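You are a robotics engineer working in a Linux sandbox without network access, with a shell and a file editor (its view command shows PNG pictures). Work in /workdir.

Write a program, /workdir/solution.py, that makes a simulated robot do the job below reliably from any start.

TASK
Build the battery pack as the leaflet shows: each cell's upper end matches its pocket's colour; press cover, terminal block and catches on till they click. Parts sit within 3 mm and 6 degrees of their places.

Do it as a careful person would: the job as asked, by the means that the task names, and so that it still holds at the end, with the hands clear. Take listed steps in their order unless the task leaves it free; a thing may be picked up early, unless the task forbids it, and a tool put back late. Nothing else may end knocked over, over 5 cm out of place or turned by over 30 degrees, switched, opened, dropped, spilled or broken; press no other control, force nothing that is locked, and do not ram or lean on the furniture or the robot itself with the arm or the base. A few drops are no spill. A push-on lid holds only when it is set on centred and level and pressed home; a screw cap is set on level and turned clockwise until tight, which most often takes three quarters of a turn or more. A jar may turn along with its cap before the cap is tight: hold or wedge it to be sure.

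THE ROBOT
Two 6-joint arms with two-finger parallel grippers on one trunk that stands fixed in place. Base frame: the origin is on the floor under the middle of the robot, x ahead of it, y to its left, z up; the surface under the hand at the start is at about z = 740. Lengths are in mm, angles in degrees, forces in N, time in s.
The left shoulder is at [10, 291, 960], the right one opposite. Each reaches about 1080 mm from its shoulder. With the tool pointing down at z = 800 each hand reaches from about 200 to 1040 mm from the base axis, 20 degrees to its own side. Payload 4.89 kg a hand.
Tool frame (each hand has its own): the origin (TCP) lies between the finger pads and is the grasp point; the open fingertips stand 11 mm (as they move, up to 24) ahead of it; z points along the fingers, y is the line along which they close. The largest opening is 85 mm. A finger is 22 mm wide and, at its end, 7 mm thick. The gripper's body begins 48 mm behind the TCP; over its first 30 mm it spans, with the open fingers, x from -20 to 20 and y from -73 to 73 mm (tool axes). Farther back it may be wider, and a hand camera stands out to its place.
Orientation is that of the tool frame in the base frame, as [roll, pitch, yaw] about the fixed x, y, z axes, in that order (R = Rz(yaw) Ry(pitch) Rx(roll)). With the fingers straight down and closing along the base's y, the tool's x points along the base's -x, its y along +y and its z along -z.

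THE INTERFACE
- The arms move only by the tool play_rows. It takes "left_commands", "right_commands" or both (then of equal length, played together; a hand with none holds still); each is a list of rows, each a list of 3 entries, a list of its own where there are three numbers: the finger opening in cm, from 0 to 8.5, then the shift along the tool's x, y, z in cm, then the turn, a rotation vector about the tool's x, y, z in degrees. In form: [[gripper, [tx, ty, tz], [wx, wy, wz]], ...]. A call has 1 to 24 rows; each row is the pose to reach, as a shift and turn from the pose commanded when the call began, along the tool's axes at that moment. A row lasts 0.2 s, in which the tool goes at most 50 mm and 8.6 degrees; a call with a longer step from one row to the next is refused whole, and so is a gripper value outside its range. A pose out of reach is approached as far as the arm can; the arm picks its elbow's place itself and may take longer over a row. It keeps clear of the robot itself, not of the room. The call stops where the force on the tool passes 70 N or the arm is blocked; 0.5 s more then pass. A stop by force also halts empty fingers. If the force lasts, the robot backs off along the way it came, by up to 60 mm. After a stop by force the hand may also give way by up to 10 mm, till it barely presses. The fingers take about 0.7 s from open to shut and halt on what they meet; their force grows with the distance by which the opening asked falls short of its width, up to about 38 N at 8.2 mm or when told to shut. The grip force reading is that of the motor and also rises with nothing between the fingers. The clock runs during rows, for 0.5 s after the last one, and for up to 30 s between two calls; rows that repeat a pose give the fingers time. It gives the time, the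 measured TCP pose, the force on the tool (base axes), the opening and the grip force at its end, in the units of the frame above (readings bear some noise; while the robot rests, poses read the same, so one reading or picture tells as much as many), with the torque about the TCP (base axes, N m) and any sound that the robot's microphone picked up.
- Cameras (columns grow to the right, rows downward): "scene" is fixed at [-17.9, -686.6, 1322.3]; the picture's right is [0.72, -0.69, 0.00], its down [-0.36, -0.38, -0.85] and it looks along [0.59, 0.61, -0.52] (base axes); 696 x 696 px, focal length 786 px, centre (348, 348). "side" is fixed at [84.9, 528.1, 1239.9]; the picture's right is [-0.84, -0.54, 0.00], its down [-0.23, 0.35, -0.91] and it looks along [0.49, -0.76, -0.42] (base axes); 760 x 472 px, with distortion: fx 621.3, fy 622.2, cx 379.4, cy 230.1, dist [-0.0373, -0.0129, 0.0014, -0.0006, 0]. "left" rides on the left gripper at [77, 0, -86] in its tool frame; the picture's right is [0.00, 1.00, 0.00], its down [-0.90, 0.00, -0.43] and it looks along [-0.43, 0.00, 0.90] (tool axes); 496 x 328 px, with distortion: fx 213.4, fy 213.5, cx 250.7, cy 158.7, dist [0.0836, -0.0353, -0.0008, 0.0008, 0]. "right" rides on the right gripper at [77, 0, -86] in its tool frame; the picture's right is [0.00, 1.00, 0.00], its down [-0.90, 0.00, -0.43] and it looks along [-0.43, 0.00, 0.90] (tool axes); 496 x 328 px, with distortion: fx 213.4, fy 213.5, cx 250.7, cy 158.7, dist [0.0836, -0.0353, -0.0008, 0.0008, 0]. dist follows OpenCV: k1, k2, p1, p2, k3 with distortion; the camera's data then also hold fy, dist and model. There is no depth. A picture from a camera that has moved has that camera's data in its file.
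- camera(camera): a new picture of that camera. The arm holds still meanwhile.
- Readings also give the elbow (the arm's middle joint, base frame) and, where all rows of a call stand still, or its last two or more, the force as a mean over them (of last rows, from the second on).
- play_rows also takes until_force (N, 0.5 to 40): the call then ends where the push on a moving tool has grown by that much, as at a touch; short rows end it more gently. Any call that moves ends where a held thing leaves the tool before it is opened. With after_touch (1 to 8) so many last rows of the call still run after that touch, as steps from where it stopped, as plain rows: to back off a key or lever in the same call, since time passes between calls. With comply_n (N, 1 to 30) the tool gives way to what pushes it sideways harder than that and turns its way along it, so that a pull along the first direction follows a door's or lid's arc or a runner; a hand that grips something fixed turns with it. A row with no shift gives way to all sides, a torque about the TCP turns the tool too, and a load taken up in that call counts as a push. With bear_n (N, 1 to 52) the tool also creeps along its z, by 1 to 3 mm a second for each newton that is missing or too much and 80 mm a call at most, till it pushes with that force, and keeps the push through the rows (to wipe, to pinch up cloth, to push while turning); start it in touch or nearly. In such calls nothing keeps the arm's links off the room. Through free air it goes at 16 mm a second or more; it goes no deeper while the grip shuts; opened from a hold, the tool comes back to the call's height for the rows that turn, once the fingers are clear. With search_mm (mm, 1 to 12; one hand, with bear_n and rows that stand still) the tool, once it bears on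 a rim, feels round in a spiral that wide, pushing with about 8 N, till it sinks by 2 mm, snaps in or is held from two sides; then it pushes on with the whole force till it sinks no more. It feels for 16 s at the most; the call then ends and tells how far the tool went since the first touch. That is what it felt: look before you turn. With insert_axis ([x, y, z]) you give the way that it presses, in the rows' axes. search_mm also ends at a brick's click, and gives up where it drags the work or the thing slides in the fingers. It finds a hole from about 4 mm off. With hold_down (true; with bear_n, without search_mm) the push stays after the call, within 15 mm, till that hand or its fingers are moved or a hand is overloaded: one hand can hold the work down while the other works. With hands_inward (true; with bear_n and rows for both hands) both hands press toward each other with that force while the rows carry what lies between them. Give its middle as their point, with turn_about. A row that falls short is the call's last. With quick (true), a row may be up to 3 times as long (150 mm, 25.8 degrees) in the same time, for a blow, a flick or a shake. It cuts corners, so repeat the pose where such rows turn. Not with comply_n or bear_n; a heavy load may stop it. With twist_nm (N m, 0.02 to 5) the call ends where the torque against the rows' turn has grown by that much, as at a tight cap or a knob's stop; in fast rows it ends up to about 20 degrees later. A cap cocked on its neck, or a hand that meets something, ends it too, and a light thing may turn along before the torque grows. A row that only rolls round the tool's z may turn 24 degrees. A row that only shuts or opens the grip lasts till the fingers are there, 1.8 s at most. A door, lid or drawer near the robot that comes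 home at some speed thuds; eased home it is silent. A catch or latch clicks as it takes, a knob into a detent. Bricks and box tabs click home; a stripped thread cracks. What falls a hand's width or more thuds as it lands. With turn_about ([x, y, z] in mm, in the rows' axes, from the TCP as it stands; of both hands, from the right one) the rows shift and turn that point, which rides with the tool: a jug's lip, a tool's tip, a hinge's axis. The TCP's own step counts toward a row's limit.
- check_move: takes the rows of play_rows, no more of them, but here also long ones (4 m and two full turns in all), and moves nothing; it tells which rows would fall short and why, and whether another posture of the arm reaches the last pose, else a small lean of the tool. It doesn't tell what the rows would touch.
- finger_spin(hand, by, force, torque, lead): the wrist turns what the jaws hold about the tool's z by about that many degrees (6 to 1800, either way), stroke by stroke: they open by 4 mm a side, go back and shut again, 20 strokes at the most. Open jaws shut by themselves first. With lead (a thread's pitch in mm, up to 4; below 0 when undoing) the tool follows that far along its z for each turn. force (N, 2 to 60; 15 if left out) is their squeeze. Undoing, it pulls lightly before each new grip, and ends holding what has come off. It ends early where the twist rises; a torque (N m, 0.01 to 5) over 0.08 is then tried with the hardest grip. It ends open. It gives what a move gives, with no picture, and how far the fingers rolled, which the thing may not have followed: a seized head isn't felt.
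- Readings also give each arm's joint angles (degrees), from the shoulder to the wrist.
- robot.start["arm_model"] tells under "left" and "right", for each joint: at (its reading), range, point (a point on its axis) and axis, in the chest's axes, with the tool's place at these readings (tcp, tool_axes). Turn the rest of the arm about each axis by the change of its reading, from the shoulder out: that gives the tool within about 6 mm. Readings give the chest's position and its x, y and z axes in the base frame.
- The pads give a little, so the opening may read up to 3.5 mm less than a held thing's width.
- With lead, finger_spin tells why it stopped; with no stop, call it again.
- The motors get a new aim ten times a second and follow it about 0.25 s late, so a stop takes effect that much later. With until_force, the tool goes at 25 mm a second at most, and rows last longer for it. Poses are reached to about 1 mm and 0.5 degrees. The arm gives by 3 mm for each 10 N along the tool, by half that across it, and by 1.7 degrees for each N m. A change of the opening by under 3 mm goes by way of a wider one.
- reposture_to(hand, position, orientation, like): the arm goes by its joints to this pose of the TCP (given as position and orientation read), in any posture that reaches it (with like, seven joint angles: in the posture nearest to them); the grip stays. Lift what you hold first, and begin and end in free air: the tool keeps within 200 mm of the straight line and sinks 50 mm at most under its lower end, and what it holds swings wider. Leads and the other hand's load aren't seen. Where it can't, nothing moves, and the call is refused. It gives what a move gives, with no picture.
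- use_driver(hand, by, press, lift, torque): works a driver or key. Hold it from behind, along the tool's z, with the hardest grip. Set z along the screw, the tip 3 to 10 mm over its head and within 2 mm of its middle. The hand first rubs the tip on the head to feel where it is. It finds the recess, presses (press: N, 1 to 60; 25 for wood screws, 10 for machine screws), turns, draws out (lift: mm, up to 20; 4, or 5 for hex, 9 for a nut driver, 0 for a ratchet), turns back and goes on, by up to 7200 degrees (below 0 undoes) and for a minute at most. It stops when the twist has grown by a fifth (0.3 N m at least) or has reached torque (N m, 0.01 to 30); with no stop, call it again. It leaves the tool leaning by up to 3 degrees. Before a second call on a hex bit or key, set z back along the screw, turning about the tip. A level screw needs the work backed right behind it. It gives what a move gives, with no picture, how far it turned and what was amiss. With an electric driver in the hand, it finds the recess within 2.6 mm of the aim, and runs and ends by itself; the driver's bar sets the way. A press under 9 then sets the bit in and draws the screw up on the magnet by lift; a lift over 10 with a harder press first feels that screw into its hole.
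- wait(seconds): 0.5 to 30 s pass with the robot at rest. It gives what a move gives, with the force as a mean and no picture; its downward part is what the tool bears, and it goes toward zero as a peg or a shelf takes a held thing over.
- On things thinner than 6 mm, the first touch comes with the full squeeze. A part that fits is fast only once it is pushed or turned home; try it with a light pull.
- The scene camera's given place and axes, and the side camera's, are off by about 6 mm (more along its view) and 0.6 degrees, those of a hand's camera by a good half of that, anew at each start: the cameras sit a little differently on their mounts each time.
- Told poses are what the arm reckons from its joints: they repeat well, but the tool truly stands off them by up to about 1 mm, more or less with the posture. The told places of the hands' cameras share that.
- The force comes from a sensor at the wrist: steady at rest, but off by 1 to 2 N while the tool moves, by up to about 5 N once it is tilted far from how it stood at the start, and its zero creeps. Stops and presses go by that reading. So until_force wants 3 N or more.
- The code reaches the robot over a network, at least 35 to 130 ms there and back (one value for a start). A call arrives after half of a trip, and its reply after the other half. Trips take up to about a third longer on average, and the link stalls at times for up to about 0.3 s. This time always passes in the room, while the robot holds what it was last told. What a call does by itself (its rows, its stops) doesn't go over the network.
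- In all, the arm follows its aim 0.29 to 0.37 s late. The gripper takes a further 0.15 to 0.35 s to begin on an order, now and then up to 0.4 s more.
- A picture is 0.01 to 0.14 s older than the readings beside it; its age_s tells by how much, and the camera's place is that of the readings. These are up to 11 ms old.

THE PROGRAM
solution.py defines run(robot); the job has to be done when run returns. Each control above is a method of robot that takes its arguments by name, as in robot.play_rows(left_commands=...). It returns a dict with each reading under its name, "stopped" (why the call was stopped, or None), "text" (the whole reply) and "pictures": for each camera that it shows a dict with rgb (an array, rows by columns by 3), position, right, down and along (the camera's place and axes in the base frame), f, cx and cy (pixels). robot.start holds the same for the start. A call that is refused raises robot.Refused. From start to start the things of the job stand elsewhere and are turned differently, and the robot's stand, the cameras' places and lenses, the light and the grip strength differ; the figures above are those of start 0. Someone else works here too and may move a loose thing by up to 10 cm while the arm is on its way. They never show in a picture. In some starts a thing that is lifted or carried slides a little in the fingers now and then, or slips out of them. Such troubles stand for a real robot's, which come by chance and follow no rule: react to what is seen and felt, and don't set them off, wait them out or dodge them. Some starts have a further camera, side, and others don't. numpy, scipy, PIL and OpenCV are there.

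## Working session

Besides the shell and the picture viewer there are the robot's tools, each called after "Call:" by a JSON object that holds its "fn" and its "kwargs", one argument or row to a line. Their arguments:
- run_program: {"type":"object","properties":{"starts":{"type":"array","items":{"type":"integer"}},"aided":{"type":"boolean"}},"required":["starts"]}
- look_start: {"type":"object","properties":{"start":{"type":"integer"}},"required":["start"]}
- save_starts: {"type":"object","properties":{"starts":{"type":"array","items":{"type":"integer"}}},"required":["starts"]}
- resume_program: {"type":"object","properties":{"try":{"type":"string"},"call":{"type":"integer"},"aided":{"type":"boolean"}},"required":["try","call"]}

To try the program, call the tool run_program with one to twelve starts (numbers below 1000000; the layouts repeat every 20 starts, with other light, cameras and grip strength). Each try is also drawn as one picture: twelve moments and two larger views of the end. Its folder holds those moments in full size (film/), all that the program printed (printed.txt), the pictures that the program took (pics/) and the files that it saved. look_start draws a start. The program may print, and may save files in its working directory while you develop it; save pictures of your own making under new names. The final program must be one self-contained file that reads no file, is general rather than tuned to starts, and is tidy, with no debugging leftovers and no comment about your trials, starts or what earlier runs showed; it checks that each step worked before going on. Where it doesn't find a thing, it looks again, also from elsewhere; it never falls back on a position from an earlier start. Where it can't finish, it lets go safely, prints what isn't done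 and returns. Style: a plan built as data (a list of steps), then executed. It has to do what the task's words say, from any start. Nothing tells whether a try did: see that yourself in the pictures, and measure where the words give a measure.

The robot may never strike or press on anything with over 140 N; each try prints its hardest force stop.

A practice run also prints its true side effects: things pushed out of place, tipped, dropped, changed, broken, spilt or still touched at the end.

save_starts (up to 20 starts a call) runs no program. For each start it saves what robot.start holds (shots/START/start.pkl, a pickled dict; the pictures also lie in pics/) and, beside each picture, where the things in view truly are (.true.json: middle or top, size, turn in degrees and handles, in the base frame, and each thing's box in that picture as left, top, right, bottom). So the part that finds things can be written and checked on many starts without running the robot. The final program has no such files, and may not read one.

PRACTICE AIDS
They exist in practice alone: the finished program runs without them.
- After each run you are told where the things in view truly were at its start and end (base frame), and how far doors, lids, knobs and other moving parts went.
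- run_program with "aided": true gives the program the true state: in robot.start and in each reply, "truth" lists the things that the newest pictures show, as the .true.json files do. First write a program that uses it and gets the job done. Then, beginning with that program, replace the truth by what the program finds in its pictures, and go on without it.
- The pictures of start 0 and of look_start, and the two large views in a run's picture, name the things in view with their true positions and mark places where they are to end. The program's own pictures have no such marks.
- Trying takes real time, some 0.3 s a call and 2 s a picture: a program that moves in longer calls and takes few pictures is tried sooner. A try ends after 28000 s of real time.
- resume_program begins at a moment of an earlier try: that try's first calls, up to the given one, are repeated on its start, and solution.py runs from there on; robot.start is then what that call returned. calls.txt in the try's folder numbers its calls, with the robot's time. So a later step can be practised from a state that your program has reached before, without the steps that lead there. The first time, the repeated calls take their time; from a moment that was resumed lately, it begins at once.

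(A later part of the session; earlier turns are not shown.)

```bash
cd /workdir && wc -l src/* && cat src/a_shapes.py src/b_vision.py
```

```text
  349 src/a_shapes.py
  217 src/b_vision.py
  292 src/c_hand.py
   41 src/d_plan.py
  144 src/e_place.py
  334 src/f_job.py
 1377 total
"""Builds the battery pack: ten cells, link plate, cover, terminal block and two catches.

The hand cameras find the parts by fitting their outlines to the edges in the pictures. PLAN lists
the leaflet's steps; each one is carried out, checked, and tried again if it did not work.
Lengths are in mm, angles in degrees, forces in N. Poses are 4 x 4 matrices.
"""
from collections import Counter
from dataclasses import dataclass, field
from itertools import combinations, product

import cv2
import numpy as np
from scipy import ndimage
from scipy.spatial import KDTree
from scipy.spatial.transform import Rotation

TABLE = 740.0
UP = np.array([0.0, 0.0, 1.0])


# ---------------------------------------------------------------- poses

def frame(shift=(0, 0, 0), turn=(0, 0, 0)):
    """The pose with this origin and this rotation vector."""
    pose = np.eye(4)
    pose[:3, :3] = cv2.Rodrigues(np.radians(np.array(turn, float)))[0]
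    pose[:3, 3] = shift
    return pose


def level(x=0.0, y=0.0, z=0.0, yaw=0.0):
    return frame((x, y, z), (0, 0, yaw))


def inverse(pose):
    return np.linalg.inv(pose)


def carry(pose, points):
    return np.asarray(points, float) @ pose[:3, :3].T + pose[:3, 3]


def turn_of(pose):
    return Rotation.from_matrix(pose[:3, :3]).as_rotvec(degrees=True)


def bearing(vector):
    return float(np.degrees(np.arctan2(vector[1], vector[0])))


def yaw_of(pose):
    return bearing(pose[:, 0])


def apart(first, second):
    """The horizontal distance between two poses."""
    return float(np.linalg.norm(first[:2, 3] - second[:2, 3]))


def unit(vectors):
    return vectors / np.maximum(np.linalg.norm(vectors, axis=-1, keepdims=True), 1e-9)


def wrap(angle, period=360.0):
    return (angle + period / 2) % period - period / 2


# ---------------------------------------------------------------- shapes

RED, BLUE, YELLOW, GREEN, TAN, LIGHT, DARK, VIVID = range(8)


def colour_maps(rgb):
    """One map for each of the colours above: how much of it each pixel shows."""
    r, g, b = cv2.split(cv2.GaussianBlur(rgb.astype(np.float32), (0, 0), 0.7))
    cast = np.sqrt(np.clip(np.median(((r + 1) / (b + 1))[g >= np.median(g)]) / 1.1, 0.8, 1.5))
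    r, b = r / cast, b * cast
    light = (r + g + b) / 3
    maps = [r - g - 0.5 * np.maximum(g - b, 0) - 0.05 * light,
            b - r,
            np.minimum(r, g) - b - 0.7 * np.abs(r - g) - 0.25 * light,
            g - np.maximum(r, b),
            150 * (g - b) / (light + 10),
            light,
            255 - light,
            np.max([r, g, b], 0) - 0.4 * np.min([r, g, b], 0)]
    return np.maximum(maps, 0)


@dataclass
class Shape:
    """What a camera can see of a thing, and what the thing hides.

    Each row of edges holds five vectors: a point, the edge's direction, the way in which its
    colour falls off, and the normals of the two faces that meet there. Such an edge shows where
    just one of them faces the camera; with no normals it always shows.
    Each solid is convex and given by its planes.
    """
    edges: np.ndarray = field(default_factory=lambda: np.zeros((0, 5, 3)))
    colours: np.ndarray = field(default_factory=lambda: np.zeros(0, int))
    solids: tuple = ()

    def __add__(self, other):
        return Shape(np.concatenate([self.edges, other.edges]),
                     np.concatenate([self.colours, other.colours]), self.solids + other.solids)

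    def at(self, pose):
        edges = self.edges @ pose[:3, :3].T
        edges[:, 0] += pose[:3, 3]
        back = inverse(pose)
        return Shape(edges, self.colours, tuple(planes @ back for planes in self.solids))


def union(shapes):
    return sum(shapes, Shape())


def rectangle(length, width, x=0.0, y=0.0):
    signs = np.array([(1, 1, 0), (-1, 1, 0), (-1, -1, 0), (1, -1, 0)])
    return signs * (length / 2, width / 2, 0) + (x, y, 0)


def circle(diameter, x=0.0, corners=24):
    angles = np.arange(corners) * 2 * np.pi / corners
    return np.c_[np.cos(angles), np.sin(angles), 0 * angles] * diameter / 2 + (x, 0, 0)


def sides(polygon):
    """Start, end and outward normal of each side."""
    ends = np.roll(polygon, -1, 0)
    return list(zip(polygon, ends, unit(np.cross(ends - polygon, UP))))


def line(start, end, outward, colour, faces=np.zeros((2, 3)), spacing=4.0):
    count = max(1, round(np.linalg.norm(end - start) / spacing))
    edges = [[start + (end - start) * (i + 0.5) / count, unit(end - start), unit(outward), *faces]
             for i in range(count)]
    return Shape(np.array(edges), np.full(count, colour))


def patch(polygon, z, colour, sign=1, spacing=4.0):
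    """The outline of a level patch that has more (sign 1) or less (-1) of a colour."""
    return union(line(a + z * UP, b + z * UP, sign * normal, colour, spacing=spacing)
                 for a, b, normal in sides(polygon))


def band(polygon, z, colour):
    """The line round a prism above which it has a colour."""
    return union(line(a + z * UP, b + z * UP, -UP, colour) for a, b, _ in sides(polygon))


def rim(polygon, z, colour, sign, spacing=4.0):
    """The silhouette along the upper (sign 1) or lower (-1) end of a prism."""
    return union(line(a + z * UP, b + z * UP, n + sign * UP, colour, (n, sign * UP), spacing)
                 for a, b, n in sides(polygon))


def flanks(polygon, low, high, colour):
    """The silhouette along the upright edges of a prism."""
    walls = sides(polygon)
    return union(line(b + low * UP, b + high * UP, n + m, colour, (n, m))
                 for (_, b, n), (_, _, m) in zip(walls, walls[1:] + walls[:1]))


def solid(polygon, low, high):
    walls = [(*normal, -normal @ a) for a, _, normal in sides(polygon)]
    return Shape(solids=(np.array(walls + [(0, 0, 1, -high), (0, 0, -1, low)]),))


def block(length, width, height, colour):
    base = rectangle(length, width)
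    return (patch(base, height, VIVID) + rim(base, height, colour, 1) + rim(base, 0, colour, -1)
            + flanks(base, 0, height, colour) + solid(base, 0, height))


PITCH = 26.2
CELL_LENGTH = 42.3
LAID_DOWN = frame((-CELL_LENGTH / 2, 0, 11), (0, 90, 0))
TURNED_OVER = frame((0, 0, CELL_LENGTH), (180, 0, 0))
POCKETS = [(PITCH * column, PITCH / 2 * row, BLUE if (column % 2 == 0) == (row > 0) else RED)
           for row in (1, -1) for column in range(-2, 3)]
POSTS = (-1.5 * PITCH, 1.5 * PITCH)
STUDS = (-47.0, 47.0)


def cell_body():
    return flanks(circle(22.8), 7, 35, TAN) + solid(circle(21.6), 0.5, 41.5)


def cell_shape(upper):
    button, height = (8.3, 42.4) if upper == RED else (13.7, 43.0)
    return (cell_body() + rim(circle(22.3), 40.6, upper, 1) + band(circle(21.8), 38.3, upper)
            + patch(circle(button, corners=12), height, upper, -1))


def lying_cell_shape():
    red, blue = (rim(circle(21.5), 42.3, colour, 1) + band(circle(21.8), 38.0, colour)
                 + flanks(circle(22), 38.5, 41.5, colour) for colour in (RED, BLUE))
    return (cell_body() + red + blue.at(TURNED_OVER)).at(LAID_DOWN)


def cell_sketch(upper):
    return patch(circle(22, corners=16), 40, upper) + patch(circle(10, corners=4), 42, upper, -1)


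def tab(colour):
    """A pocket's colour mark, which lies on the shell's rim and runs down its outer wall."""
    outer, left, inner, right = sides(rectangle(16, 3.6) + 28.4 * UP)
    a, b, out = outer
    drop, from_outside = 10.2 * UP, (out - 0.2 * UP, -UP)
    return (line(*outer, VIVID, (out, UP)) + line(*inner, VIVID)
            + line(*left, colour, spacing=1.8) + line(*right, colour, spacing=1.8)
            + line(a - drop, b - drop, -UP, colour, from_outside)
            + line(a, a - drop, a - b, colour, from_outside, 5)
            + line(b, b - drop, b - a, colour, from_outside, 5))


def shell_shape():
    base = rectangle(133.8, 55.2)
    shape = rim(base, 0, DARK, -1, 8) + solid(base, 0, 25.5)
    shape += union(tab(colour).at(level(x, 2 * y, yaw=180 * (y < 0))) for x, y, colour in POCKETS)
    walls = [rectangle(1.8, 14, PITCH * (i - 1.5), y) for i in range(4) for y in (-14, 14)]
    walls += [rectangle(14, 1.8, PITCH * i) for i in range(-2, 3)]
    shape += union(line(a, b, normal, LIGHT, spacing=7) for wall in walls
                   for a, b, normal in sides(wall + 25.6 * UP) if np.linalg.norm(a - b) > 5)
    return shape + union(solid(circle(6, x, 6), 25, 54) for x in POSTS)


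def shell_sketch():
    return union(patch(rectangle(16, 6, x, 2 * y), 27, colour, spacing=12)
                 for x, y, colour in POCKETS)


def plate_outlines(spacing):
    strips = [rectangle(38, 8, x * sign, 13.1 * sign) for x in (-39.3, 13.1) for sign in (1, -1)]
    return (patch(rectangle(124, 46), 2, GREEN, spacing=spacing)
            + union(patch(strip, 2, GREEN, -1, 1.5 * spacing) for strip in strips)
            + patch(rectangle(26, 14), 13.6, LIGHT, spacing=0.7 * spacing))


def plate_shape():
    return (plate_outlines(6) + union(patch(circle(6.2, x, 8), 1.5, GREEN, -1) for x in POSTS)
            + solid(rectangle(124, 46), 0, 1.4) + solid(rectangle(26, 14), 0, 13.6))


def cover_studs(spacing):
    return (union(patch(rectangle(8, 16, x), 43.6, LIGHT, spacing=spacing) for x in STUDS)
            + patch(rectangle(16, 12), 73.6, LIGHT, spacing=spacing))


def cover_top():
    base = rectangle(133.8, 55.2)
    return (cover_studs(2.7) + rim(base, 37.6, DARK, 1, 10) + solid(base, 0, 37.6)
            + solid(rectangle(30, 26), 37, 67.6))


def cover_shape():
    return cover_top() + rim(rectangle(133.8, 55.2), 0, DARK, -1, 7)


def block_sketch(length, width, height, colour):
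    base = rectangle(length, width)
    return patch(base, height - 3, colour) + patch(base, height, VIVID, spacing=8)


def cover_sketch():
    return cover_studs(4) + patch(rectangle(134, 55), 37.6, DARK, spacing=20)


def lying_cell_sketch():
    return (patch(rectangle(6, 20, 19.5), 13, RED, spacing=5)
            + patch(rectangle(6, 20, -19.5), 13, BLUE, spacing=5)
            + patch(rectangle(34, 22), 13, TAN, spacing=10))


# ---------------------------------------------------------------- parts

@dataclass(eq=False)
class Kind:
    """A sort of part, resting on the plane z = 0 one way up, and how the fingers take it."""
    name: str
    size: tuple
    shape: Shape
    sketch: Shape  # a few level outlines, to search a wide area with
    period: float  # the least turn after which it looks the same; 0 if it is round
    widths: dict = None  # between the fingers, for each yaw of the hand on the part
    tip_height: float = 0.0  # of the fingertips over the part's foot
    socket: np.ndarray = None  # the corners of its opening

    def freedom(self, height=0.0, tilt=0.0):
        """How far a fit may shift and turn a resting part, along and about its own axes."""
        return 20, 20, height, tilt * (self is not LYING_CELL), tilt, 20 * bool(self.period)


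@dataclass(eq=False)
class Part:
    kind: Kind
    pose: np.ndarray  # in the base frame; in the tool's frame while it is held
    examined: bool = False  # it is known which way up it is
    astray: bool = False  # it rests on something other than the bare table

    def distance(self, points):
        """About how far points are from the part; below zero inside it."""
        local = carry(inverse(self.pose), points)
        return np.min([(local @ planes[:, :3].T + planes[:, 3]).max(-1)
                       for planes in self.kind.shape.solids], 0)

    def overlaps(self, other):
        top = carry(self.pose, 0.9 * self.kind.size[2] * UP)
        return other.distance(top) < 3 or self.distance(carry(other.pose, 3 * UP)) < 3


def block_kinds(name, size, socket, colour):
    """A block as it should stand, and the three other ways in which it can rest."""
    for how, tip, yaw in (("", 0, 0), (" on its side", -90, 0), (" on its side", -90, 90),
                          (" upside down", 180, 0)):
        turn = frame(turn=(0, tip, 0)) @ level(yaw=yaw)
        length, width, height = box = np.abs(carry(turn, size)).round()
        rest = level(z=height / 2) @ turn @ level(z=-size[2] / 2)
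        yield Kind(name + how, tuple(box), block(*box, colour), block_sketch(*box, colour),
                   360 if tip % 180 else 180, {0: width, 90: length}, height - 14,
                   carry(rest, rectangle(*socket)))


CELL_SIZE = (22, 22, CELL_LENGTH)

SHELL = Kind("shell", (134, 55, 54), shell_shape(), shell_sketch(), 360)
RED_CELL = Kind("cell, red end up", CELL_SIZE, cell_shape(RED), cell_sketch(RED), 0, {0: 22}, 30)
BLUE_CELL = Kind("cell, blue end up", CELL_SIZE, cell_shape(BLUE), cell_sketch(BLUE), 0, {0: 22}, 30)
LYING_CELL = Kind("cell on its side", (CELL_LENGTH, 22, 22), lying_cell_shape(),
                  lying_cell_sketch(), 360, {0: 22, 90: 43})
PLATE = Kind("link plate", (124, 46, 13.6), plate_shape(), plate_outlines(14), 180, {0: 14}, 4)
COVER = Kind("cover", (134, 55, 73.6), cover_shape(), cover_sketch(), 180, {0: 26, 90: 30}, 41)
TERMINALS = tuple(block_kinds("terminal block", (28, 22, 15), (16.6, 12.6), YELLOW))
CATCHES = tuple(block_kinds("catch", (16, 26, 18), (8.6, 16.6), RED))
TERMINAL, CATCH = TERMINALS[0], CATCHES[0]

FAMILIES = [(RED_CELL, BLUE_CELL, LYING_CELL), (PLATE,), (COVER,), TERMINALS, CATCHES]

# The next quarter turn that brings a part from how it rests to how it is wanted: the hand's yaw
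# on it, how it rests afterwards, and the hand's yaw on it then. Its top goes away from the camera.
TURNS = {
    (RED_CELL, BLUE_CELL): (0, LYING_CELL, 0),
    (BLUE_CELL, RED_CELL): (0, LYING_CELL, 180),
    (LYING_CELL, BLUE_CELL): (0, BLUE_CELL, 0),
    (LYING_CELL, RED_CELL): (180, RED_CELL, 0),
    **{(kinds[before], kinds[0]): (0, kinds[after], yaw)
       for kinds in (TERMINALS, CATCHES) for before, after, yaw in ((1, 0, 0), (2, 0, 90), (3, 1, 0))},
}


# ---------------------------------------------------------------- vision

GRID = 2.0  # mm between the places that a search tries
LEAST_CONTRAST = 5.0  # grey levels a pixel, across an edge


def hidden(points, eye, solids):
    """Which points have a solid between them and the eye."""
    result = np.zeros(len(points), bool)
    distance = np.linalg.norm(points - eye, axis=1)
    for planes in solids:
        here = points @ planes[:, :3].T + planes[:, 3]
        fall = here - (planes[:, :3] @ eye + planes[:, 3]) + 1e-9
        enter = np.where(fall > 0, here / fall, 0).max(1, initial=0)
        leave = np.where(fall < 0, here / fall, 1).min(1, initial=1)
        result |= (leave - enter) * distance > 1.2
    return result


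class Picture:
    """A picture of a hand's camera, with the tool's pose and the solids that ride on the hand."""

    def __init__(self, data, hand, tool, load):
        self.maps = colour_maps(data["rgb"]).astype(np.float16)
        self.focal = np.array([data["f"], data.get("fy", data["f"])])
        self.centre = np.array([data["cx"], data["cy"]]) - 0.5
        self.distortion = data.get("dist", np.zeros(5))
        self.hand, self.tool = hand, tool
        self.solids = load.at(tool).solids

    @property
    def camera(self):
        return self.tool @ self.hand.mount

    def project(self, points, camera=None):
        camera = self.camera if camera is None else camera
        local = (points - camera[:3, 3]) @ camera[:3, :3]
        x, y = np.clip(local[:, :2] / np.maximum(local[:, 2:], 1), -1.4, 1.4).T
        k1, k2, p1, p2, k3 = self.distortion
        r2 = x * x + y * y
        radial = 1 + r2 * (k1 + r2 * (k2 + r2 * k3))
        bent = np.c_[x * radial + 2 * p1 * x * y + p2 * (r2 + 2 * x * x),
                     y * radial + 2 * p2 * x * y + p1 * (r2 + 2 * y * y)]
        return bent * self.focal + self.centre

    def sees(self, points, solids=()):
        pixels = self.project(points)
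        inside = ((pixels > 4) & (pixels < np.array(self.maps.shape[:0:-1]) - 5)).all(1)
        return inside & ~hidden(points, self.camera[:3, 3], self.solids + solids)

    def overlooks(self, points, steepness):
        """Which points it sees from above, at an angle whose sine is at least the steepness."""
        return self.sees(points) & (unit(self.camera[:3, 3] - points)[:, 2] > steepness)

    def read(self, colour, pixels):
        return cv2.remap(self.maps[colour].astype(np.float32), pixels.astype(np.float32), None,
                         cv2.INTER_CUBIC, borderMode=cv2.BORDER_REPLICATE)


@dataclass
class Matches:
    """The edges found in a picture for points of a shape."""
    picture: Picture
    points: np.ndarray  # in the shape's own frame
    pixels: np.ndarray
    normals: np.ndarray
    strong: np.ndarray  # which of them are edges that always show well
    expected: int  # how many such edges should have shown

    def misses(self, pose, camera=None):
        seen = self.picture.project(carry(pose, self.points), camera)
        return ((seen - self.pixels) * self.normals).sum(1)


def match(shape, pose, picture, span):
    """Looks across each visible edge of the shape, span mm either way, for that edge."""
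    placed = shape.at(pose)
    sight = picture.camera[:3, 3] - placed.edges[:, 0]
    facing = np.einsum("nfk,nk->nf", placed.edges[:, 3:], sight)
    shown = np.flatnonzero(facing.prod(1) <= 0)
    shown = shown[picture.sees(placed.edges[shown, 0], placed.solids)]
    if not len(shown):
        return Matches(picture, np.zeros((0, 3)), np.zeros((0, 2)), np.zeros((0, 2)), shown > 0, 0)
    points, along, outward = placed.edges[shown, :3].transpose(1, 0, 2)
    pixels = picture.project(points)
    normals = unit((picture.project(points + 0.1 * along) - pixels)[:, ::-1] * (1, -1))
    normals *= np.sign(((picture.project(points + 0.1 * outward) - pixels) * normals)
                       .sum(1, keepdims=True))
    reach = round(max(2.0, span * picture.focal[0] / np.linalg.norm(sight[shown], axis=1).mean()))
    steps = np.arange(-reach - 0.75, reach + 0.8, 0.25)
    profiles = np.zeros((len(shown), len(steps)))
    for colour in np.unique(shape.colours[shown]):
        rows = shape.colours[shown] == colour
        across = pixels[rows, None] + normals[rows, None] * steps[:, None]
        profiles[rows] = picture.read(colour, across)
    fall, steps = profiles[:, :-4] - profiles[:, 4:], steps[3:-3]
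    middle = fall[:, 1:-1]
    peaks = middle * ((middle >= fall[:, :-2]) & (middle > fall[:, 2:]) & (middle > LEAST_CONTRAST))
    offsets = steps[(peaks * np.exp(-0.7 * (steps / reach) ** 2)).argmax(1)]
    found = peaks.any(1)
    pixels = pixels + normals * offsets[:, None]
    strong = shape.colours[shown] != TAN
    return Matches(picture, shape.edges[shown[found], 0], pixels[found], normals[found],
                   strong[found], strong.sum())


def solve(misses, values, spread, tolerance):
    """A robust Gauss-Newton step on values, each of which lies within about its spread of zero."""
    spread = np.array(spread, float)
    free = np.flatnonzero(spread)
    errors = misses(values)
    slopes = np.array([misses(values + 0.01 * np.eye(len(values))[i]) - errors for i in free]) * 100
    prior = spread[free] ** -2.0
    step = np.zeros(len(free))
    for _ in range(10):
        weighted = slopes / (1 + ((errors + step @ slopes) / tolerance) ** 2)
        step = -np.linalg.solve(weighted @ slopes.T + np.diag(prior),
                                weighted @ errors + prior * values[free])
    return values + np.eye(len(values))[:, free] @ step


def fit(shape, guess, pictures, spread, spans=(4, 3, 2, 1.5, 1)):
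    """The pose near the guess that suits the pictures best, and the share of edges that agree."""
    values = np.zeros(6)

    def misses(trial):
        return np.concatenate([m.misses(guess @ frame(trial[:3], trial[3:])) for m in matches])

    for span in spans:
        pose = guess @ frame(values[:3], values[3:])
        matches = [match(shape, pose, picture, span) for picture in pictures]
        values = solve(misses, values, spread, max(0.7, span / 2))
    agreeing = np.concatenate([m.strong for m in matches])[np.abs(misses(values)) < 1.0].sum()
    expected = max(20, sum(m.expected for m in matches))
    return guess @ frame(values[:3], values[3:]), agreeing / expected


class Ground:
    """A square of the table as a set of pictures shows it, for searching."""

    def __init__(self, pictures, middle, reach):
        self.pictures = pictures
        ticks = np.arange(-reach, reach + GRID, GRID)
        self.places = np.stack(np.meshgrid(ticks + middle[0], ticks + middle[1], indexing="ij"), -1)
        self.size = self.places.shape[:2]
        self.fields = {}

    def views(self, colour, height):
        """For each picture: a level plane's colour, and where the picture shows that plane."""
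        coarse = cv2.resize(self.places, (len(self.places) // 3,) * 2)
        points = np.c_[coarse.reshape(-1, 2), np.full(coarse[..., 0].size, TABLE + height)]
        for picture in self.pictures:
            seen = picture.overlooks(points, 0.7)
            if seen.any():
                pixels = cv2.resize(picture.project(points).reshape(coarse.shape), self.size)
                seen = cv2.resize(seen.reshape(coarse.shape[:2]).astype(np.float32), self.size)
                yield picture.read(colour, pixels), seen > 0.99

    def clutter(self, known):
        """The points of the table at which stands something other than the known parts."""
        total, count = np.full(self.size, 0.01), np.full(self.size, 0.01)
        for view, seen in self.views(LIGHT, 20):
            slope = np.hypot(*np.gradient(np.log(cv2.GaussianBlur(view, (0, 0), 1).clip(0) + 20)))
            total += seen * np.clip(slope / 0.03 - 0.5, 0, 1)
            count += seen
        busy = cv2.GaussianBlur(total / count, (0, 0), 3) > 0.45
        points = np.insert(self.places[busy], 2, TABLE, axis=1)
        busy[busy.copy()] = np.min([part.distance(points) for part in known], 0) > 22
        wider_than_seams_and_shadows = ndimage.distance_transform_edt(busy, GRID) > 8.5
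        return self.places[ndimage.binary_propagation(wider_than_seams_and_shadows, mask=busy)]

    def edge_field(self, colour, height):
        """The way in which the colour falls off on a level plane, up to length 1 at clear edges."""
        if (colour, height) not in self.fields:
            total, count = np.zeros((2, *self.size), np.float32), np.zeros(self.size, np.float32)
            for view, seen in self.views(colour, height):
                slope = np.array(np.gradient(cv2.GaussianBlur(view, (0, 0), 0.8), GRID))
                total -= seen * slope / np.sqrt((slope ** 2).sum(0) + 9)
                count += seen
            self.fields[colour, height] = total / np.maximum(count, 1)
        return self.fields[colour, height]

    def guesses(self, sketch, period, count, floor):
        """The upright poses, this high over the table, at which a sketch suits the pictures best."""
        radius = np.linalg.norm(sketch.edges[:, 0, :2], axis=1).max()
        margin, side = int(radius / GRID) + 2, len(self.places)
        keys = list(zip(sketch.colours, sketch.edges[:, 0, 2].round() + floor))
        fields = {key: np.pad(self.edge_field(*key), [(0, 0), (margin, margin), (margin, margin)])
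                  for key in set(keys)}
        best, best_yaw = np.zeros(self.size, np.float32), np.zeros(self.size)
        for yaw in np.arange(0, period or 1, 4 if radius > 40 else 12):
            edges = sketch.at(level(yaw=yaw)).edges.astype(np.float32)
            score = np.zeros_like(best)
            corners = np.round(edges[:, 0, :2] / GRID).astype(int) + margin
            for key, (i, j), outward in zip(keys, corners, edges[:, 2]):
                window = fields[key][:, i:i + side, j:j + side]
                score += window[0] * outward[0] + window[1] * outward[1]
            best_yaw[score > best] = yaw
            best = np.maximum(best, score)
        peaks = np.argwhere((best == cv2.dilate(best, np.ones((9, 9)))) & (best > 0.2 * len(keys)))
        peaks = sorted(map(tuple, peaks), key=lambda peak: -best[peak])[:count]
        return [level(*self.places[peak], TABLE + floor, best_yaw[peak]) for peak in peaks]

    def find(self, kind, count, floor=0.0, **freedom):
        """Fitted poses of parts of this kind with their scores, the best first."""
        found = []
        squarish = kind.period and max(kind.size) < 30
        for guess in self.guesses(kind.sketch, kind.period, count, floor):
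            top = carry(guess, [kind.size[2] * UP])
            near = [picture for picture in self.pictures if picture.overlooks(top, 0.6)[0]]
            if len(near) >= min(2, len(self.pictures)):
                fits = [fit(kind.shape, guess @ level(yaw=yaw), near, kind.freedom(**freedom))
                        for yaw in ((0, 90) if squarish else (0,))]
                found.append(max(fits, key=lambda item: item[1]))
        return sorted(found, key=lambda item: -item[1])
```

```bash
cd /workdir && cat src/c_hand.py src/d_plan.py
```

```text
# ---------------------------------------------------------------- grips

DOWN = frame(turn=(0, 180, 0))  # fingers down, camera on the robot's side
PADS = level(z=18)  # where the fingers hold a part, in the tool's frame
TIP = 6.3  # how far the shut fingers reach beyond that
TURNING_LEAN = 30.0  # of the hand before a quarter turn, toward its camera
FINGER_ROOM = 12.0  # how much wider than a part the fingers open to take it


@dataclass
class Grip:
    """A way to hold a part. Poses are in the part's frame."""
    tool: np.ndarray
    width: float
    outcome: Part  # how the part will rest when it is set down
    detour: float = 0.0  # its cost, if it only serves to move the part to a better place


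def lowest_pads(lean):
    """How close to the table the pads of a leaning hand may come."""
    return 3 + TIP * np.cos(np.radians(lean)) + 11 * abs(np.sin(np.radians(lean)))


def tool_on(pads, lean):
    return pads @ frame(turn=(0, -lean, 0)) @ DOWN @ inverse(PADS)


def grip_pose(kind, yaw=0.0, lean=0.0, offset=0.0):
    height = max(kind.tip_height + TIP, lowest_pads(lean))
    return tool_on(level(z=height, yaw=yaw) @ level(offset), lean)


def carrying_grips(kind, goal):
    """The grips that leave a part the same way up: straight, leaning or off its middle."""
    spins = range(0, 360, 180 if kind.period else 15)
    variants = [(0, 0), (10, 0), (20, 0), (0, -6), (0, 6)]
    for (yaw, width), spin, (lean, offset) in product(kind.widths.items(), spins, variants):
        detour = 2 + lean / 20 + abs(offset) / 12 if kind is not goal or lean or offset else 0
        yield Grip(grip_pose(kind, yaw + spin, lean, offset), width, Part(kind, level()), detour)


def turning_grips(kind, goal):
    """The grips from which a part can be given its next quarter turn."""
    yaw, turned, yaw_after = TURNS[kind, goal]
    before, after = kind.size[2] / 2, turned.size[2] / 2
    pads = level(x=-max(5, lowest_pads(TURNING_LEAN - 90) - after),
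                 z=max(3, lowest_pads(TURNING_LEAN) - before))
    for spin in range(0, 360, kind.period or 15):
        middle = level(z=before, yaw=yaw + spin)
        outcome = middle @ frame(turn=(0, -90, 0)) @ inverse(level(z=after, yaw=yaw_after))
        yield Grip(tool_on(middle @ pads, TURNING_LEAN), kind.widths[yaw % 180],
                   Part(turned, outcome))


def grips(kind, goal):
    return [*carrying_grips(kind, goal), *(turning_grips(kind, goal) if (kind, goal) in TURNS else ())]


# ---------------------------------------------------------------- hands

ROW_SHIFT, ROW_TURN, ROWS_A_CALL = 40.0, 8.0, 20
WRIST_LINKS = (242.0, 100.0, 133.0)  # from the TCP back to the forearm
REACH = (225, 785)  # of the middle wrist joint from the arm's first axis, with ease
GIVE = 0.3  # of the arm, in mm a newton
EMPTY_GAP = 8.0


class Setback(Exception):
    """Something did not work as meant; the step may be tried again."""


def tip_reach(gap):
    """How far the fingertips stand ahead of the TCP at this opening."""
    return float(np.interp(gap, (0, 25, 40, 55, 70, 85), (24.3, 24.2, 23, 20.3, 16.3, 11)))


def gripper_shape(gap):
    """The solids of the gripper that hide things from its camera, in the tool's frame."""
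    shape = solid(rectangle(60, 100), -75, -48)
    for side in (1, -1):
        shape += solid(rectangle(24, 10, 0, side * (gap / 2 + 5)), -20, tip_reach(gap) + 1)
        shape += solid(rectangle(40, 36, 0, side * (gap / 2 + 15)), -48, tip_reach(gap) - 38)
    return shape


def gripper_balls(gap):
    """Balls (x, y, z, radius) round the fingers, body, plug and camera, in the tool's frame."""
    half = [(x, gap / 2 + 4, z, 5) for x in (-7, 7) for z in (19, 5)]
    half += [(0, gap / 2 + 14, -25, 18), (0, 42, -58, 26)]
    middle = [(0, 0, -60, 28), (0, 0, -105, 40), (-40, 0, -110, 26), (80, 0, -105, 30),
              (0, 0, -160, 44)]
    return np.array(half + [(x, -y, z, radius) for x, y, z, radius in half] + middle)


def raised(pose, by):
    return level(z=by) @ pose


def attitude(tool):
    """The tool's lean from straight down (about x and y) and its yaw."""
    axis = np.cross(-UP, tool[:3, 2])
    lean = unit(axis) * np.degrees(np.arctan2(np.linalg.norm(axis), -tool[2, 2]))
    return np.array([*lean[:2], yaw_of(frame(turn=-lean) @ tool @ DOWN)])


def leans(tool, angle=3.0):
    return -tool[2, 2] < np.cos(np.radians(angle))


def straightened(tool):
    return level(*tool[:3, 3], attitude(tool)[2]) @ DOWN


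def path(start, end, pace):
    """Tool poses, one for each row; the yaw never passes through a half turn."""
    first, last = attitude(start), attitude(end)
    shift = end[:3, 3] - start[:3, 3]
    turn = np.linalg.norm((last - first)[:2]) + abs(last[2] - first[2])
    count = int(max(np.linalg.norm(shift) / pace, turn / ROW_TURN)) + 1
    for share in np.arange(1, count + 1) / count:
        lean_x, lean_y, yaw = first + (last - first) * share
        yield frame(start[:3, 3] + shift * share, (lean_x, lean_y, 0)) @ level(yaw=yaw) @ DOWN


class Hand:
    """One arm with its gripper and camera. Both hands share the newest readings."""

    def __init__(self, robot, side, readings):
        self.robot, self.side, self.readings = robot, side, readings
        self.base = np.array(robot.start["arm_model"][side]["point"][0][:2])
        self.outward = np.sign(self.base[1])
        self.opening = 85.0
        self.load = None
        self.clicks = 0
        self.parked = False
        self.calibrated = False
        told = robot.start["pictures"][side]
        camera = frame(told["position"])
        axes = np.array([told["right"], told["down"], told["along"]]).T
        camera[:3, :3] = Rotation.from_matrix(axes).as_matrix()
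        self.mount = inverse(self.pose) @ camera

    @property
    def pose(self):
        turn = Rotation.from_euler("xyz", self.readings[self.side + "_orientation"], degrees=True)
        return frame(self.readings[self.side + "_position"], turn.as_rotvec(degrees=True))

    @property
    def gap(self):
        return self.readings[self.side + "_finger_gap"]

    def heading(self, pose):
        return bearing(pose[:2, 3] - self.base)

    def can_yaw(self, tool):
        """Tells whether the last joint turns as far as this pose needs."""
        return abs(self.outward * (attitude(tool)[2] - self.heading(tool)) - 15) < 155

    def wrist_joints(self, tool):
        """Where the three wrist joints are at this pose, from the hand backward."""
        last = tool[:3, 3] - WRIST_LINKS[0] * tool[:3, 2]
        x, y = last[:2] - self.base
        plane = np.arctan2(y, x) + self.outward * WRIST_LINKS[2] / np.hypot(x, y)
        across = np.array([-np.sin(plane), np.cos(plane), 0])
        middle = last - WRIST_LINKS[1] * unit(np.cross(tool[:3, 2], across))
        return last, middle, middle + WRIST_LINKS[2] * self.outward * across

    def stretch(self, tool):
        return float(np.linalg.norm(self.wrist_joints(tool)[1][:2] - self.base))

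    def strain(self, tool):
        """How awkward a pose is for this arm: up to 1 within easy reach, far more beyond it."""
        off_middle = abs(self.stretch(tool) - np.mean(REACH)) / (np.ptp(REACH) / 2)
        return off_middle ** 2 + (10 * off_middle if off_middle > 1 else 0)

    def within_reach(self, tool):
        """The nearest pose that this arm reaches with ease."""
        excess = self.stretch(tool) - np.clip(self.stretch(tool), REACH[0] + 20, REACH[1] - 10)
        return level(*-excess * unit(tool[:2, 3] - self.base)) @ tool

    def balls(self, tool, gap):
        """The middles and radii of balls round the hand and wrist at this pose."""
        balls = gripper_balls(gap)
        return (np.vstack([carry(tool, balls[:, :3]), *self.wrist_joints(tool)]),
                np.append(balls[:, 3], (58, 58, 62)))

    def rows(self, steps):
        """The robot's rows for poses given relative to the tool. They may pass a half turn."""
        rows, turn = [], np.zeros(3)
        for step in steps:
            previous, turn = turn, turn_of(step)
            if np.linalg.norm(turn - previous) > 180:
                turn = turn - 360 * unit(turn)
            rows.append([self.opening / 10, (step[:3, 3] / 10).tolist(), turn.tolist()])
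        return {self.side + "_commands": rows}

    def way(self, waypoints, pace=ROW_SHIFT):
        """The poses that lead through these ones, with a halt at each."""
        legs = zip((self.pose, *waypoints), waypoints)
        return [pose for start, end in legs for pose in (*path(start, end, pace), end)][:-1]

    def reaches(self, *waypoints):
        poses = self.way(waypoints)
        some = poses[::-(len(poses) // ROWS_A_CALL + 1)][::-1]
        reply = self.robot.check_move(**self.rows(inverse(self.pose) @ pose for pose in some))
        return "fall short" not in reply["text"]

    def play(self, steps, **options):
        """Plays poses given relative to the tool. Tells whether the call ran to its end."""
        reply = self.robot.play_rows(**self.rows(steps), **options)
        self.readings.update(reply)
        self.clicks += any(sound in str(reply.get("heard")) for sound in ("snap", "click"))
        if self.load and self.gap < EMPTY_GAP:
            lost, self.load = self.load, None
            raise Setback(f"the {lost.kind.name} slipped out of the fingers")
        return not reply["stopped"]

    def move(self, *waypoints, pace=ROW_SHIFT, rest=0):
        """Goes through free air by way of these tool poses."""
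        for remaining in (waypoints, waypoints[-1:]):
            poses = [self.pose] + self.way(remaining, pace) + [waypoints[-1]] * rest
            for first in range(1, len(poses), ROWS_A_CALL):
                back = inverse(poses[first - 1])
                if not self.play([back @ pose for pose in poses[first:first + ROWS_A_CALL]]):
                    raise Setback(f"the {self.side} arm was stopped on its way")
            miss = inverse(self.pose) @ waypoints[-1]
            if np.linalg.norm(miss[:3, 3]) < 5 and np.linalg.norm(turn_of(miss)) < 2:
                return
        raise Setback(f"the {self.side} arm fell short of a pose")

    def feel(self, tool, force, pace=4.0):
        """Goes slowly toward a pose. Tells whether something was touched on the way."""
        back = inverse(self.pose)
        pace = max(pace, np.linalg.norm((back @ tool)[:3, 3]) / ROWS_A_CALL)
        steps = [back @ pose for pose in path(self.pose, tool, pace)]
        return not self.play(steps, until_force=force)

    def steer(self, tool, tolerance):
        """Comes down the last bit onto a pose, until the tool is that close to it sideways."""
        for height in (3.0, 2.0, 1.5, 1.0, 0.5, 0.0):
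            self.move(raised(tool, height), rest=1)
            if apart(tool, self.pose) < tolerance:
                break

    def press(self, force, **options):
        """Pushes along the fingers with this force, then eases off again."""
        self.play([np.eye(4)] * 6, bear_n=force, **options)
        self.play([level(z=-GIVE * force)])

    def set_fingers(self, opening):
        self.opening = opening
        self.play([np.eye(4)] * 3)

    def close_on(self, part, grip):
        """Shuts the fingers, which centre and square the part between them."""
        offset = (inverse(self.pose) @ part.pose @ grip.tool)[:3, 3]
        self.set_fingers(0.0)
        if not grip.width - 4.5 < self.gap < grip.width + 2:
            self.set_fingers(max(grip.width, self.gap) + FINGER_ROOM)
            raise Setback(f"the fingers missed the {part.kind.name}")
        held = frame(offset * (1, 0, 1)) @ inverse(grip.tool)
        self.load = Part(grip.outcome.kind, held @ grip.outcome.pose)

    def release(self, room):
        """Opens the fingers by this much and lifts them off the part."""
        self.load = None
        self.set_fingers(self.gap + room)
        self.move(raised(self.pose, 30), pace=15)

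    def outline(self, with_load=True):
        """The shape of what rides on the hand, in the tool's frame."""
        shape = gripper_shape(self.gap)
        return shape + self.load.kind.shape.at(self.load.pose) if self.load and with_load else shape

    def look(self, with_load=True):
        data = self.robot.camera(camera=self.side)["pictures"][self.side]
        return Picture(data, self, self.pose, self.outline(with_load))

    def look_past_load(self):
        """Takes a picture, and notes from it how far the part has slid down in the fingers."""
        picture = self.look(with_load=False)
        taken = picture.tool @ self.load.pose
        seen, score = fit(self.load.kind.shape, taken, [picture], (0.3, 1, 6, 0, 0, 0),
                          (6, 4, 3, 2, 1.5, 1))
        slide = taken[2, 3] - seen[2, 3]
        print('held', round(score, 2), round(slide, 1), self.gap)
        if slide > 2:
            self.load.pose = self.load.pose @ level(z=-slide)
        picture.solids = self.outline().at(picture.tool).solids
        return picture


# ---------------------------------------------------------------- the plan

@dataclass(eq=False)
class Step:
    """One part of the leaflet's sequence. Poses and heights are in the shell's frame."""
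    name: str
    kind: Kind
    place: np.ndarray
    entry: float  # how far over its place the part first meets the pack
    tolerance: float  # how closely it has to be lined up there
    adds: Shape  # to the look of the pack
    twist: float = 0.0  # of the fingers round a cell, to keep them off the posts
    let_go: float = 0.0  # how far over its place it is left to slide home
    clicks: bool = False


FLOOR, CELL_TOPS, SHELL_RIM = 4.0, 47.0, 28.0


def cell_step(number, x, y, colour):
    kind = RED_CELL if colour == RED else BLUE_CELL
    post = min(POSTS, key=lambda post: abs(post - x))
    twist = -15 * np.sign((post - x) * y) if x else 0
    return Step(f"cell {number}", kind, level(x, y, FLOOR), SHELL_RIM - FLOOR, 0.6,
                solid(circle(25, corners=8), 20, CELL_LENGTH), twist, 0 if y > 0 else 13)


def click_step(name, kind, x, z, entry, adds):
    return Step(name, kind, level(x, 0, SHELL_RIM + z), entry, 0.4, adds, clicks=True)


PLAN = [
    *(cell_step(number, *pocket) for number, pocket in enumerate(POCKETS, 1)),
    Step("link plate", PLATE, level(z=CELL_TOPS), 9, 0.35, PLATE.shape),
    click_step("cover", COVER, 0, 0, 21, cover_top()),
    click_step("terminal block", TERMINAL, 0, 67.6, 6, TERMINAL.shape),
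    click_step("first catch", CATCH, STUDS[0], 37.6, 6, CATCH.shape),
    click_step("second catch", CATCH, STUDS[1], 37.6, 6, CATCH.shape),
]
```

```bash
cd /workdir && cat src/e_place.py
```

```text
# ---------------------------------------------------------------- the workplace

SURE, LIKELY = 0.6, 0.45  # the share of a shape's edges that has to agree with the pictures
RESTING_HEIGHTS = (4, 15, 27, 37, 47, 66, 96)  # at which to look for a part that fell on the pack
CLUTTER_HEIGHT = 65.0  # assumed at the edge of things that are no part of the job


def family_of(kind):
    return next(family for family in FAMILIES if kind in family)


def turns_needed(kind, goal):
    return 1 + turns_needed(TURNS[kind, goal][1], goal) if (kind, goal) in TURNS else 0


class Workplace:
    """What is known of the table: the pack, the loose parts, and where other things are."""

    def __init__(self):
        self.done = []
        self.pack = Part(SHELL, None)
        self.loose = []
        self.clutter = None
        self.spots = []  # where a part may be set down

    def add_to_pack(self, step):
        self.done.append(step)
        before = self.pack.kind
        shape = before.shape + step.adds.at(step.place)
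        sketch = before.sketch + step.kind.sketch.at(step.place)
        shown = ~hidden(sketch.edges[:, 0] + 3 * UP, 1e4 * UP, shape.solids)
        height = max(before.size[2], step.place[2, 3] + step.kind.size[2])
        self.pack.kind = Kind("pack", (*before.size[:2], height), shape,
                              Shape(sketch.edges[shown], sketch.colours[shown]), 360)

    def find_pack(self, pictures):
        grounds = (Ground([picture], picture.tool[:2, 3], 300) for picture in pictures)
        found = [(pose, score) for ground in grounds
                 for pose, score in ground.find(self.pack.kind, 3, height=5) if score > LIKELY]
        if not found:
            raise Setback("the shell is not in sight")

        def support(pose):
            return sum(score ** 6 for other, score in found
                       if apart(pose, other) < 13 and pose[:, 0] @ other[:, 0] > 0.9)

        best, _ = max(found, key=lambda item: support(item[0]) + item[1] / 100)
        self.pack.pose = raised(best, TABLE - best[2, 3])

    def adopt(self, found, wanted, least):
        """Notes the best of the found parts (score, part), as many of each family as are wanted."""
        for score, part in sorted(found, key=lambda item: -item[0]):
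            if score > least and not any(map(part.overlaps, (self.pack, *self.loose))):
                print('stray' if part.astray else 'found' if wanted[family_of(part.kind)] else 'extra', part.kind.name, round(score, 2), part.pose[:3, 3].round(), part.pose[:2, 2].round(2), quiet=True)
                if wanted[family_of(part.kind)]:
                    wanted[family_of(part.kind)] -= 1
                    self.loose.append(part)

    def find_parts(self, steps, pictures, look_at_pack):
        """Finds the parts for these steps, on the table or else fallen onto the pack."""
        wanted = Counter(family_of(step.kind) for step in steps)
        ground = Ground(pictures, (580, 0), 500)
        found = [(score, Part(kind, pose)) for family in wanted for kind in family
                 for pose, score in ground.find(kind, wanted[family] + 6)]
        self.loose = []
        self.adopt(found, wanted, SURE)
        if +wanted:
            near_pack = Ground(look_at_pack(), self.pack.pose[:2, 3], 110)
            found += [(score, Part(kind, pose, examined=True, astray=True))
                      for family in +wanted for kind, floor in product(family, RESTING_HEIGHTS)
                      if floor < self.pack.kind.size[2]
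                      for pose, score in near_pack.find(kind, 6, floor, height=10, tilt=15)]
            self.adopt(found, wanted, LIKELY)
        things = [self.pack, *self.loose]
        self.clutter = KDTree(ground.clutter(things))
        self.spots = self.spots or self.free_spots(things, ground.places[::15, ::15].reshape(-1, 2))

    def free_spots(self, things, places):
        """Those of the places that lie on a bare stretch of table among or beside the things."""
        among = np.array([(a.pose + b.pose)[:2, 3] / 2 for a, b in combinations(things, 2)])
        bare = np.minimum(self.clutter.query(among)[0] - 50, 100)
        return [level(*place, TABLE) for place in places
                if (np.linalg.norm(among - place, axis=1) < bare).any()]

    def room(self, points, apart_from=None):
        """The distance of points from the nearest thing on the table."""
        unknown = np.hypot(self.clutter.query(points[:, :2])[0],
                           np.maximum(points[:, 2] - TABLE - CLUTTER_HEIGHT, 0))
        return np.min([unknown] + [thing.distance(points) for thing in (self.pack, *self.loose)
                                   if thing is not apart_from], 0)

    def crowding(self, middles, radii, apart_from=None):
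        """How close balls come to things: 0 with room to spare, 2 for each one that touches."""
        closeness = np.clip(1 - (self.room(middles, apart_from) - radii) / (8 + radii / 3), 0, 2)
        return 2 * (closeness ** 3).sum()

    def overhang(self, middles, radii):
        """How many balls beside or beyond the first hang over unknown things, which may be tall."""
        beyond = middles[:, 0] > middles[0, 0] - 60
        return (beyond & (self.clutter.query(middles[:, :2])[0] < radii)).sum()


def refit(part, picture, least):
    """Makes a part's pose exact from a close view, and checks that it is still there."""
    pose, score = fit(part.kind.shape, part.pose, [picture], part.kind.freedom())
    print('pack' if least == LIKELY else 'pick', round(score, 2), part.pose[:2, 3].round(), round(apart(pose, part.pose), 1), picture.hand.side, part.kind.name)
    if score < least or apart(pose, part.pose) > 6:
        raise Setback(f"the {part.kind.name} is no longer where it was seen")
    part.pose = pose


def socket_shade(kind, pose, picture):
    """How clearly a picture shows a block's dark socket (up to 1) or a plain face there (-1)."""
    corners = carry(pose, kind.socket)
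    middle = corners.mean(0)
    along, across = corners[0] - corners[1], corners[0] - corners[3]
    facing = unit(np.cross(across, along)) @ unit(picture.camera[:3, 3] - middle)
    inside = [middle + a * along + b * across for a, b in product((-0.3, 0, 0.3), repeat=2)]
    beside = [middle + a * along + b * across for a, b in product((-0.64, 0.64), (-0.3, 0, 0.3))]
    points = np.array(inside + beside)
    if facing < 0.25 or not picture.sees(points).all():
        return 0.0
    values = picture.read(VIVID, picture.project(points)[None])[0] + 3
    shade = 1 - np.percentile(values[:len(inside)], 25) / np.median(values[len(inside):])
    _DBG.append((round(facing, 2), round(shade, 2)))
    return facing * np.clip(shade / 0.2 - 1, -1, 1)


_DBG = []
def identify(part, pictures):
    """Tells from close views which way up a block is, and where its socket opens."""
    found = []
    for kind in family_of(part.kind):
        for yaw in range(0, kind.period, 90):
            pose, score = fit(kind.shape, part.pose @ level(yaw=yaw), pictures, kind.freedom())
            shade = sum(socket_shade(kind, pose, picture) for picture in pictures)
            found.append((score * (1 + 0.1 * np.clip(shade, -1, 1)), kind, pose))
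    print('identify', [(family_of(k).index(k), round(float(s), 2)) for s, k, _ in sorted(found, key=lambda item: -item[0])[:3]], part.kind.name)
    score, part.kind, part.pose = max(found, key=lambda item: item[0])
    if score < SURE:
        raise Setback(f"the {part.kind.name} is no longer where it was seen")
    part.examined = True
```

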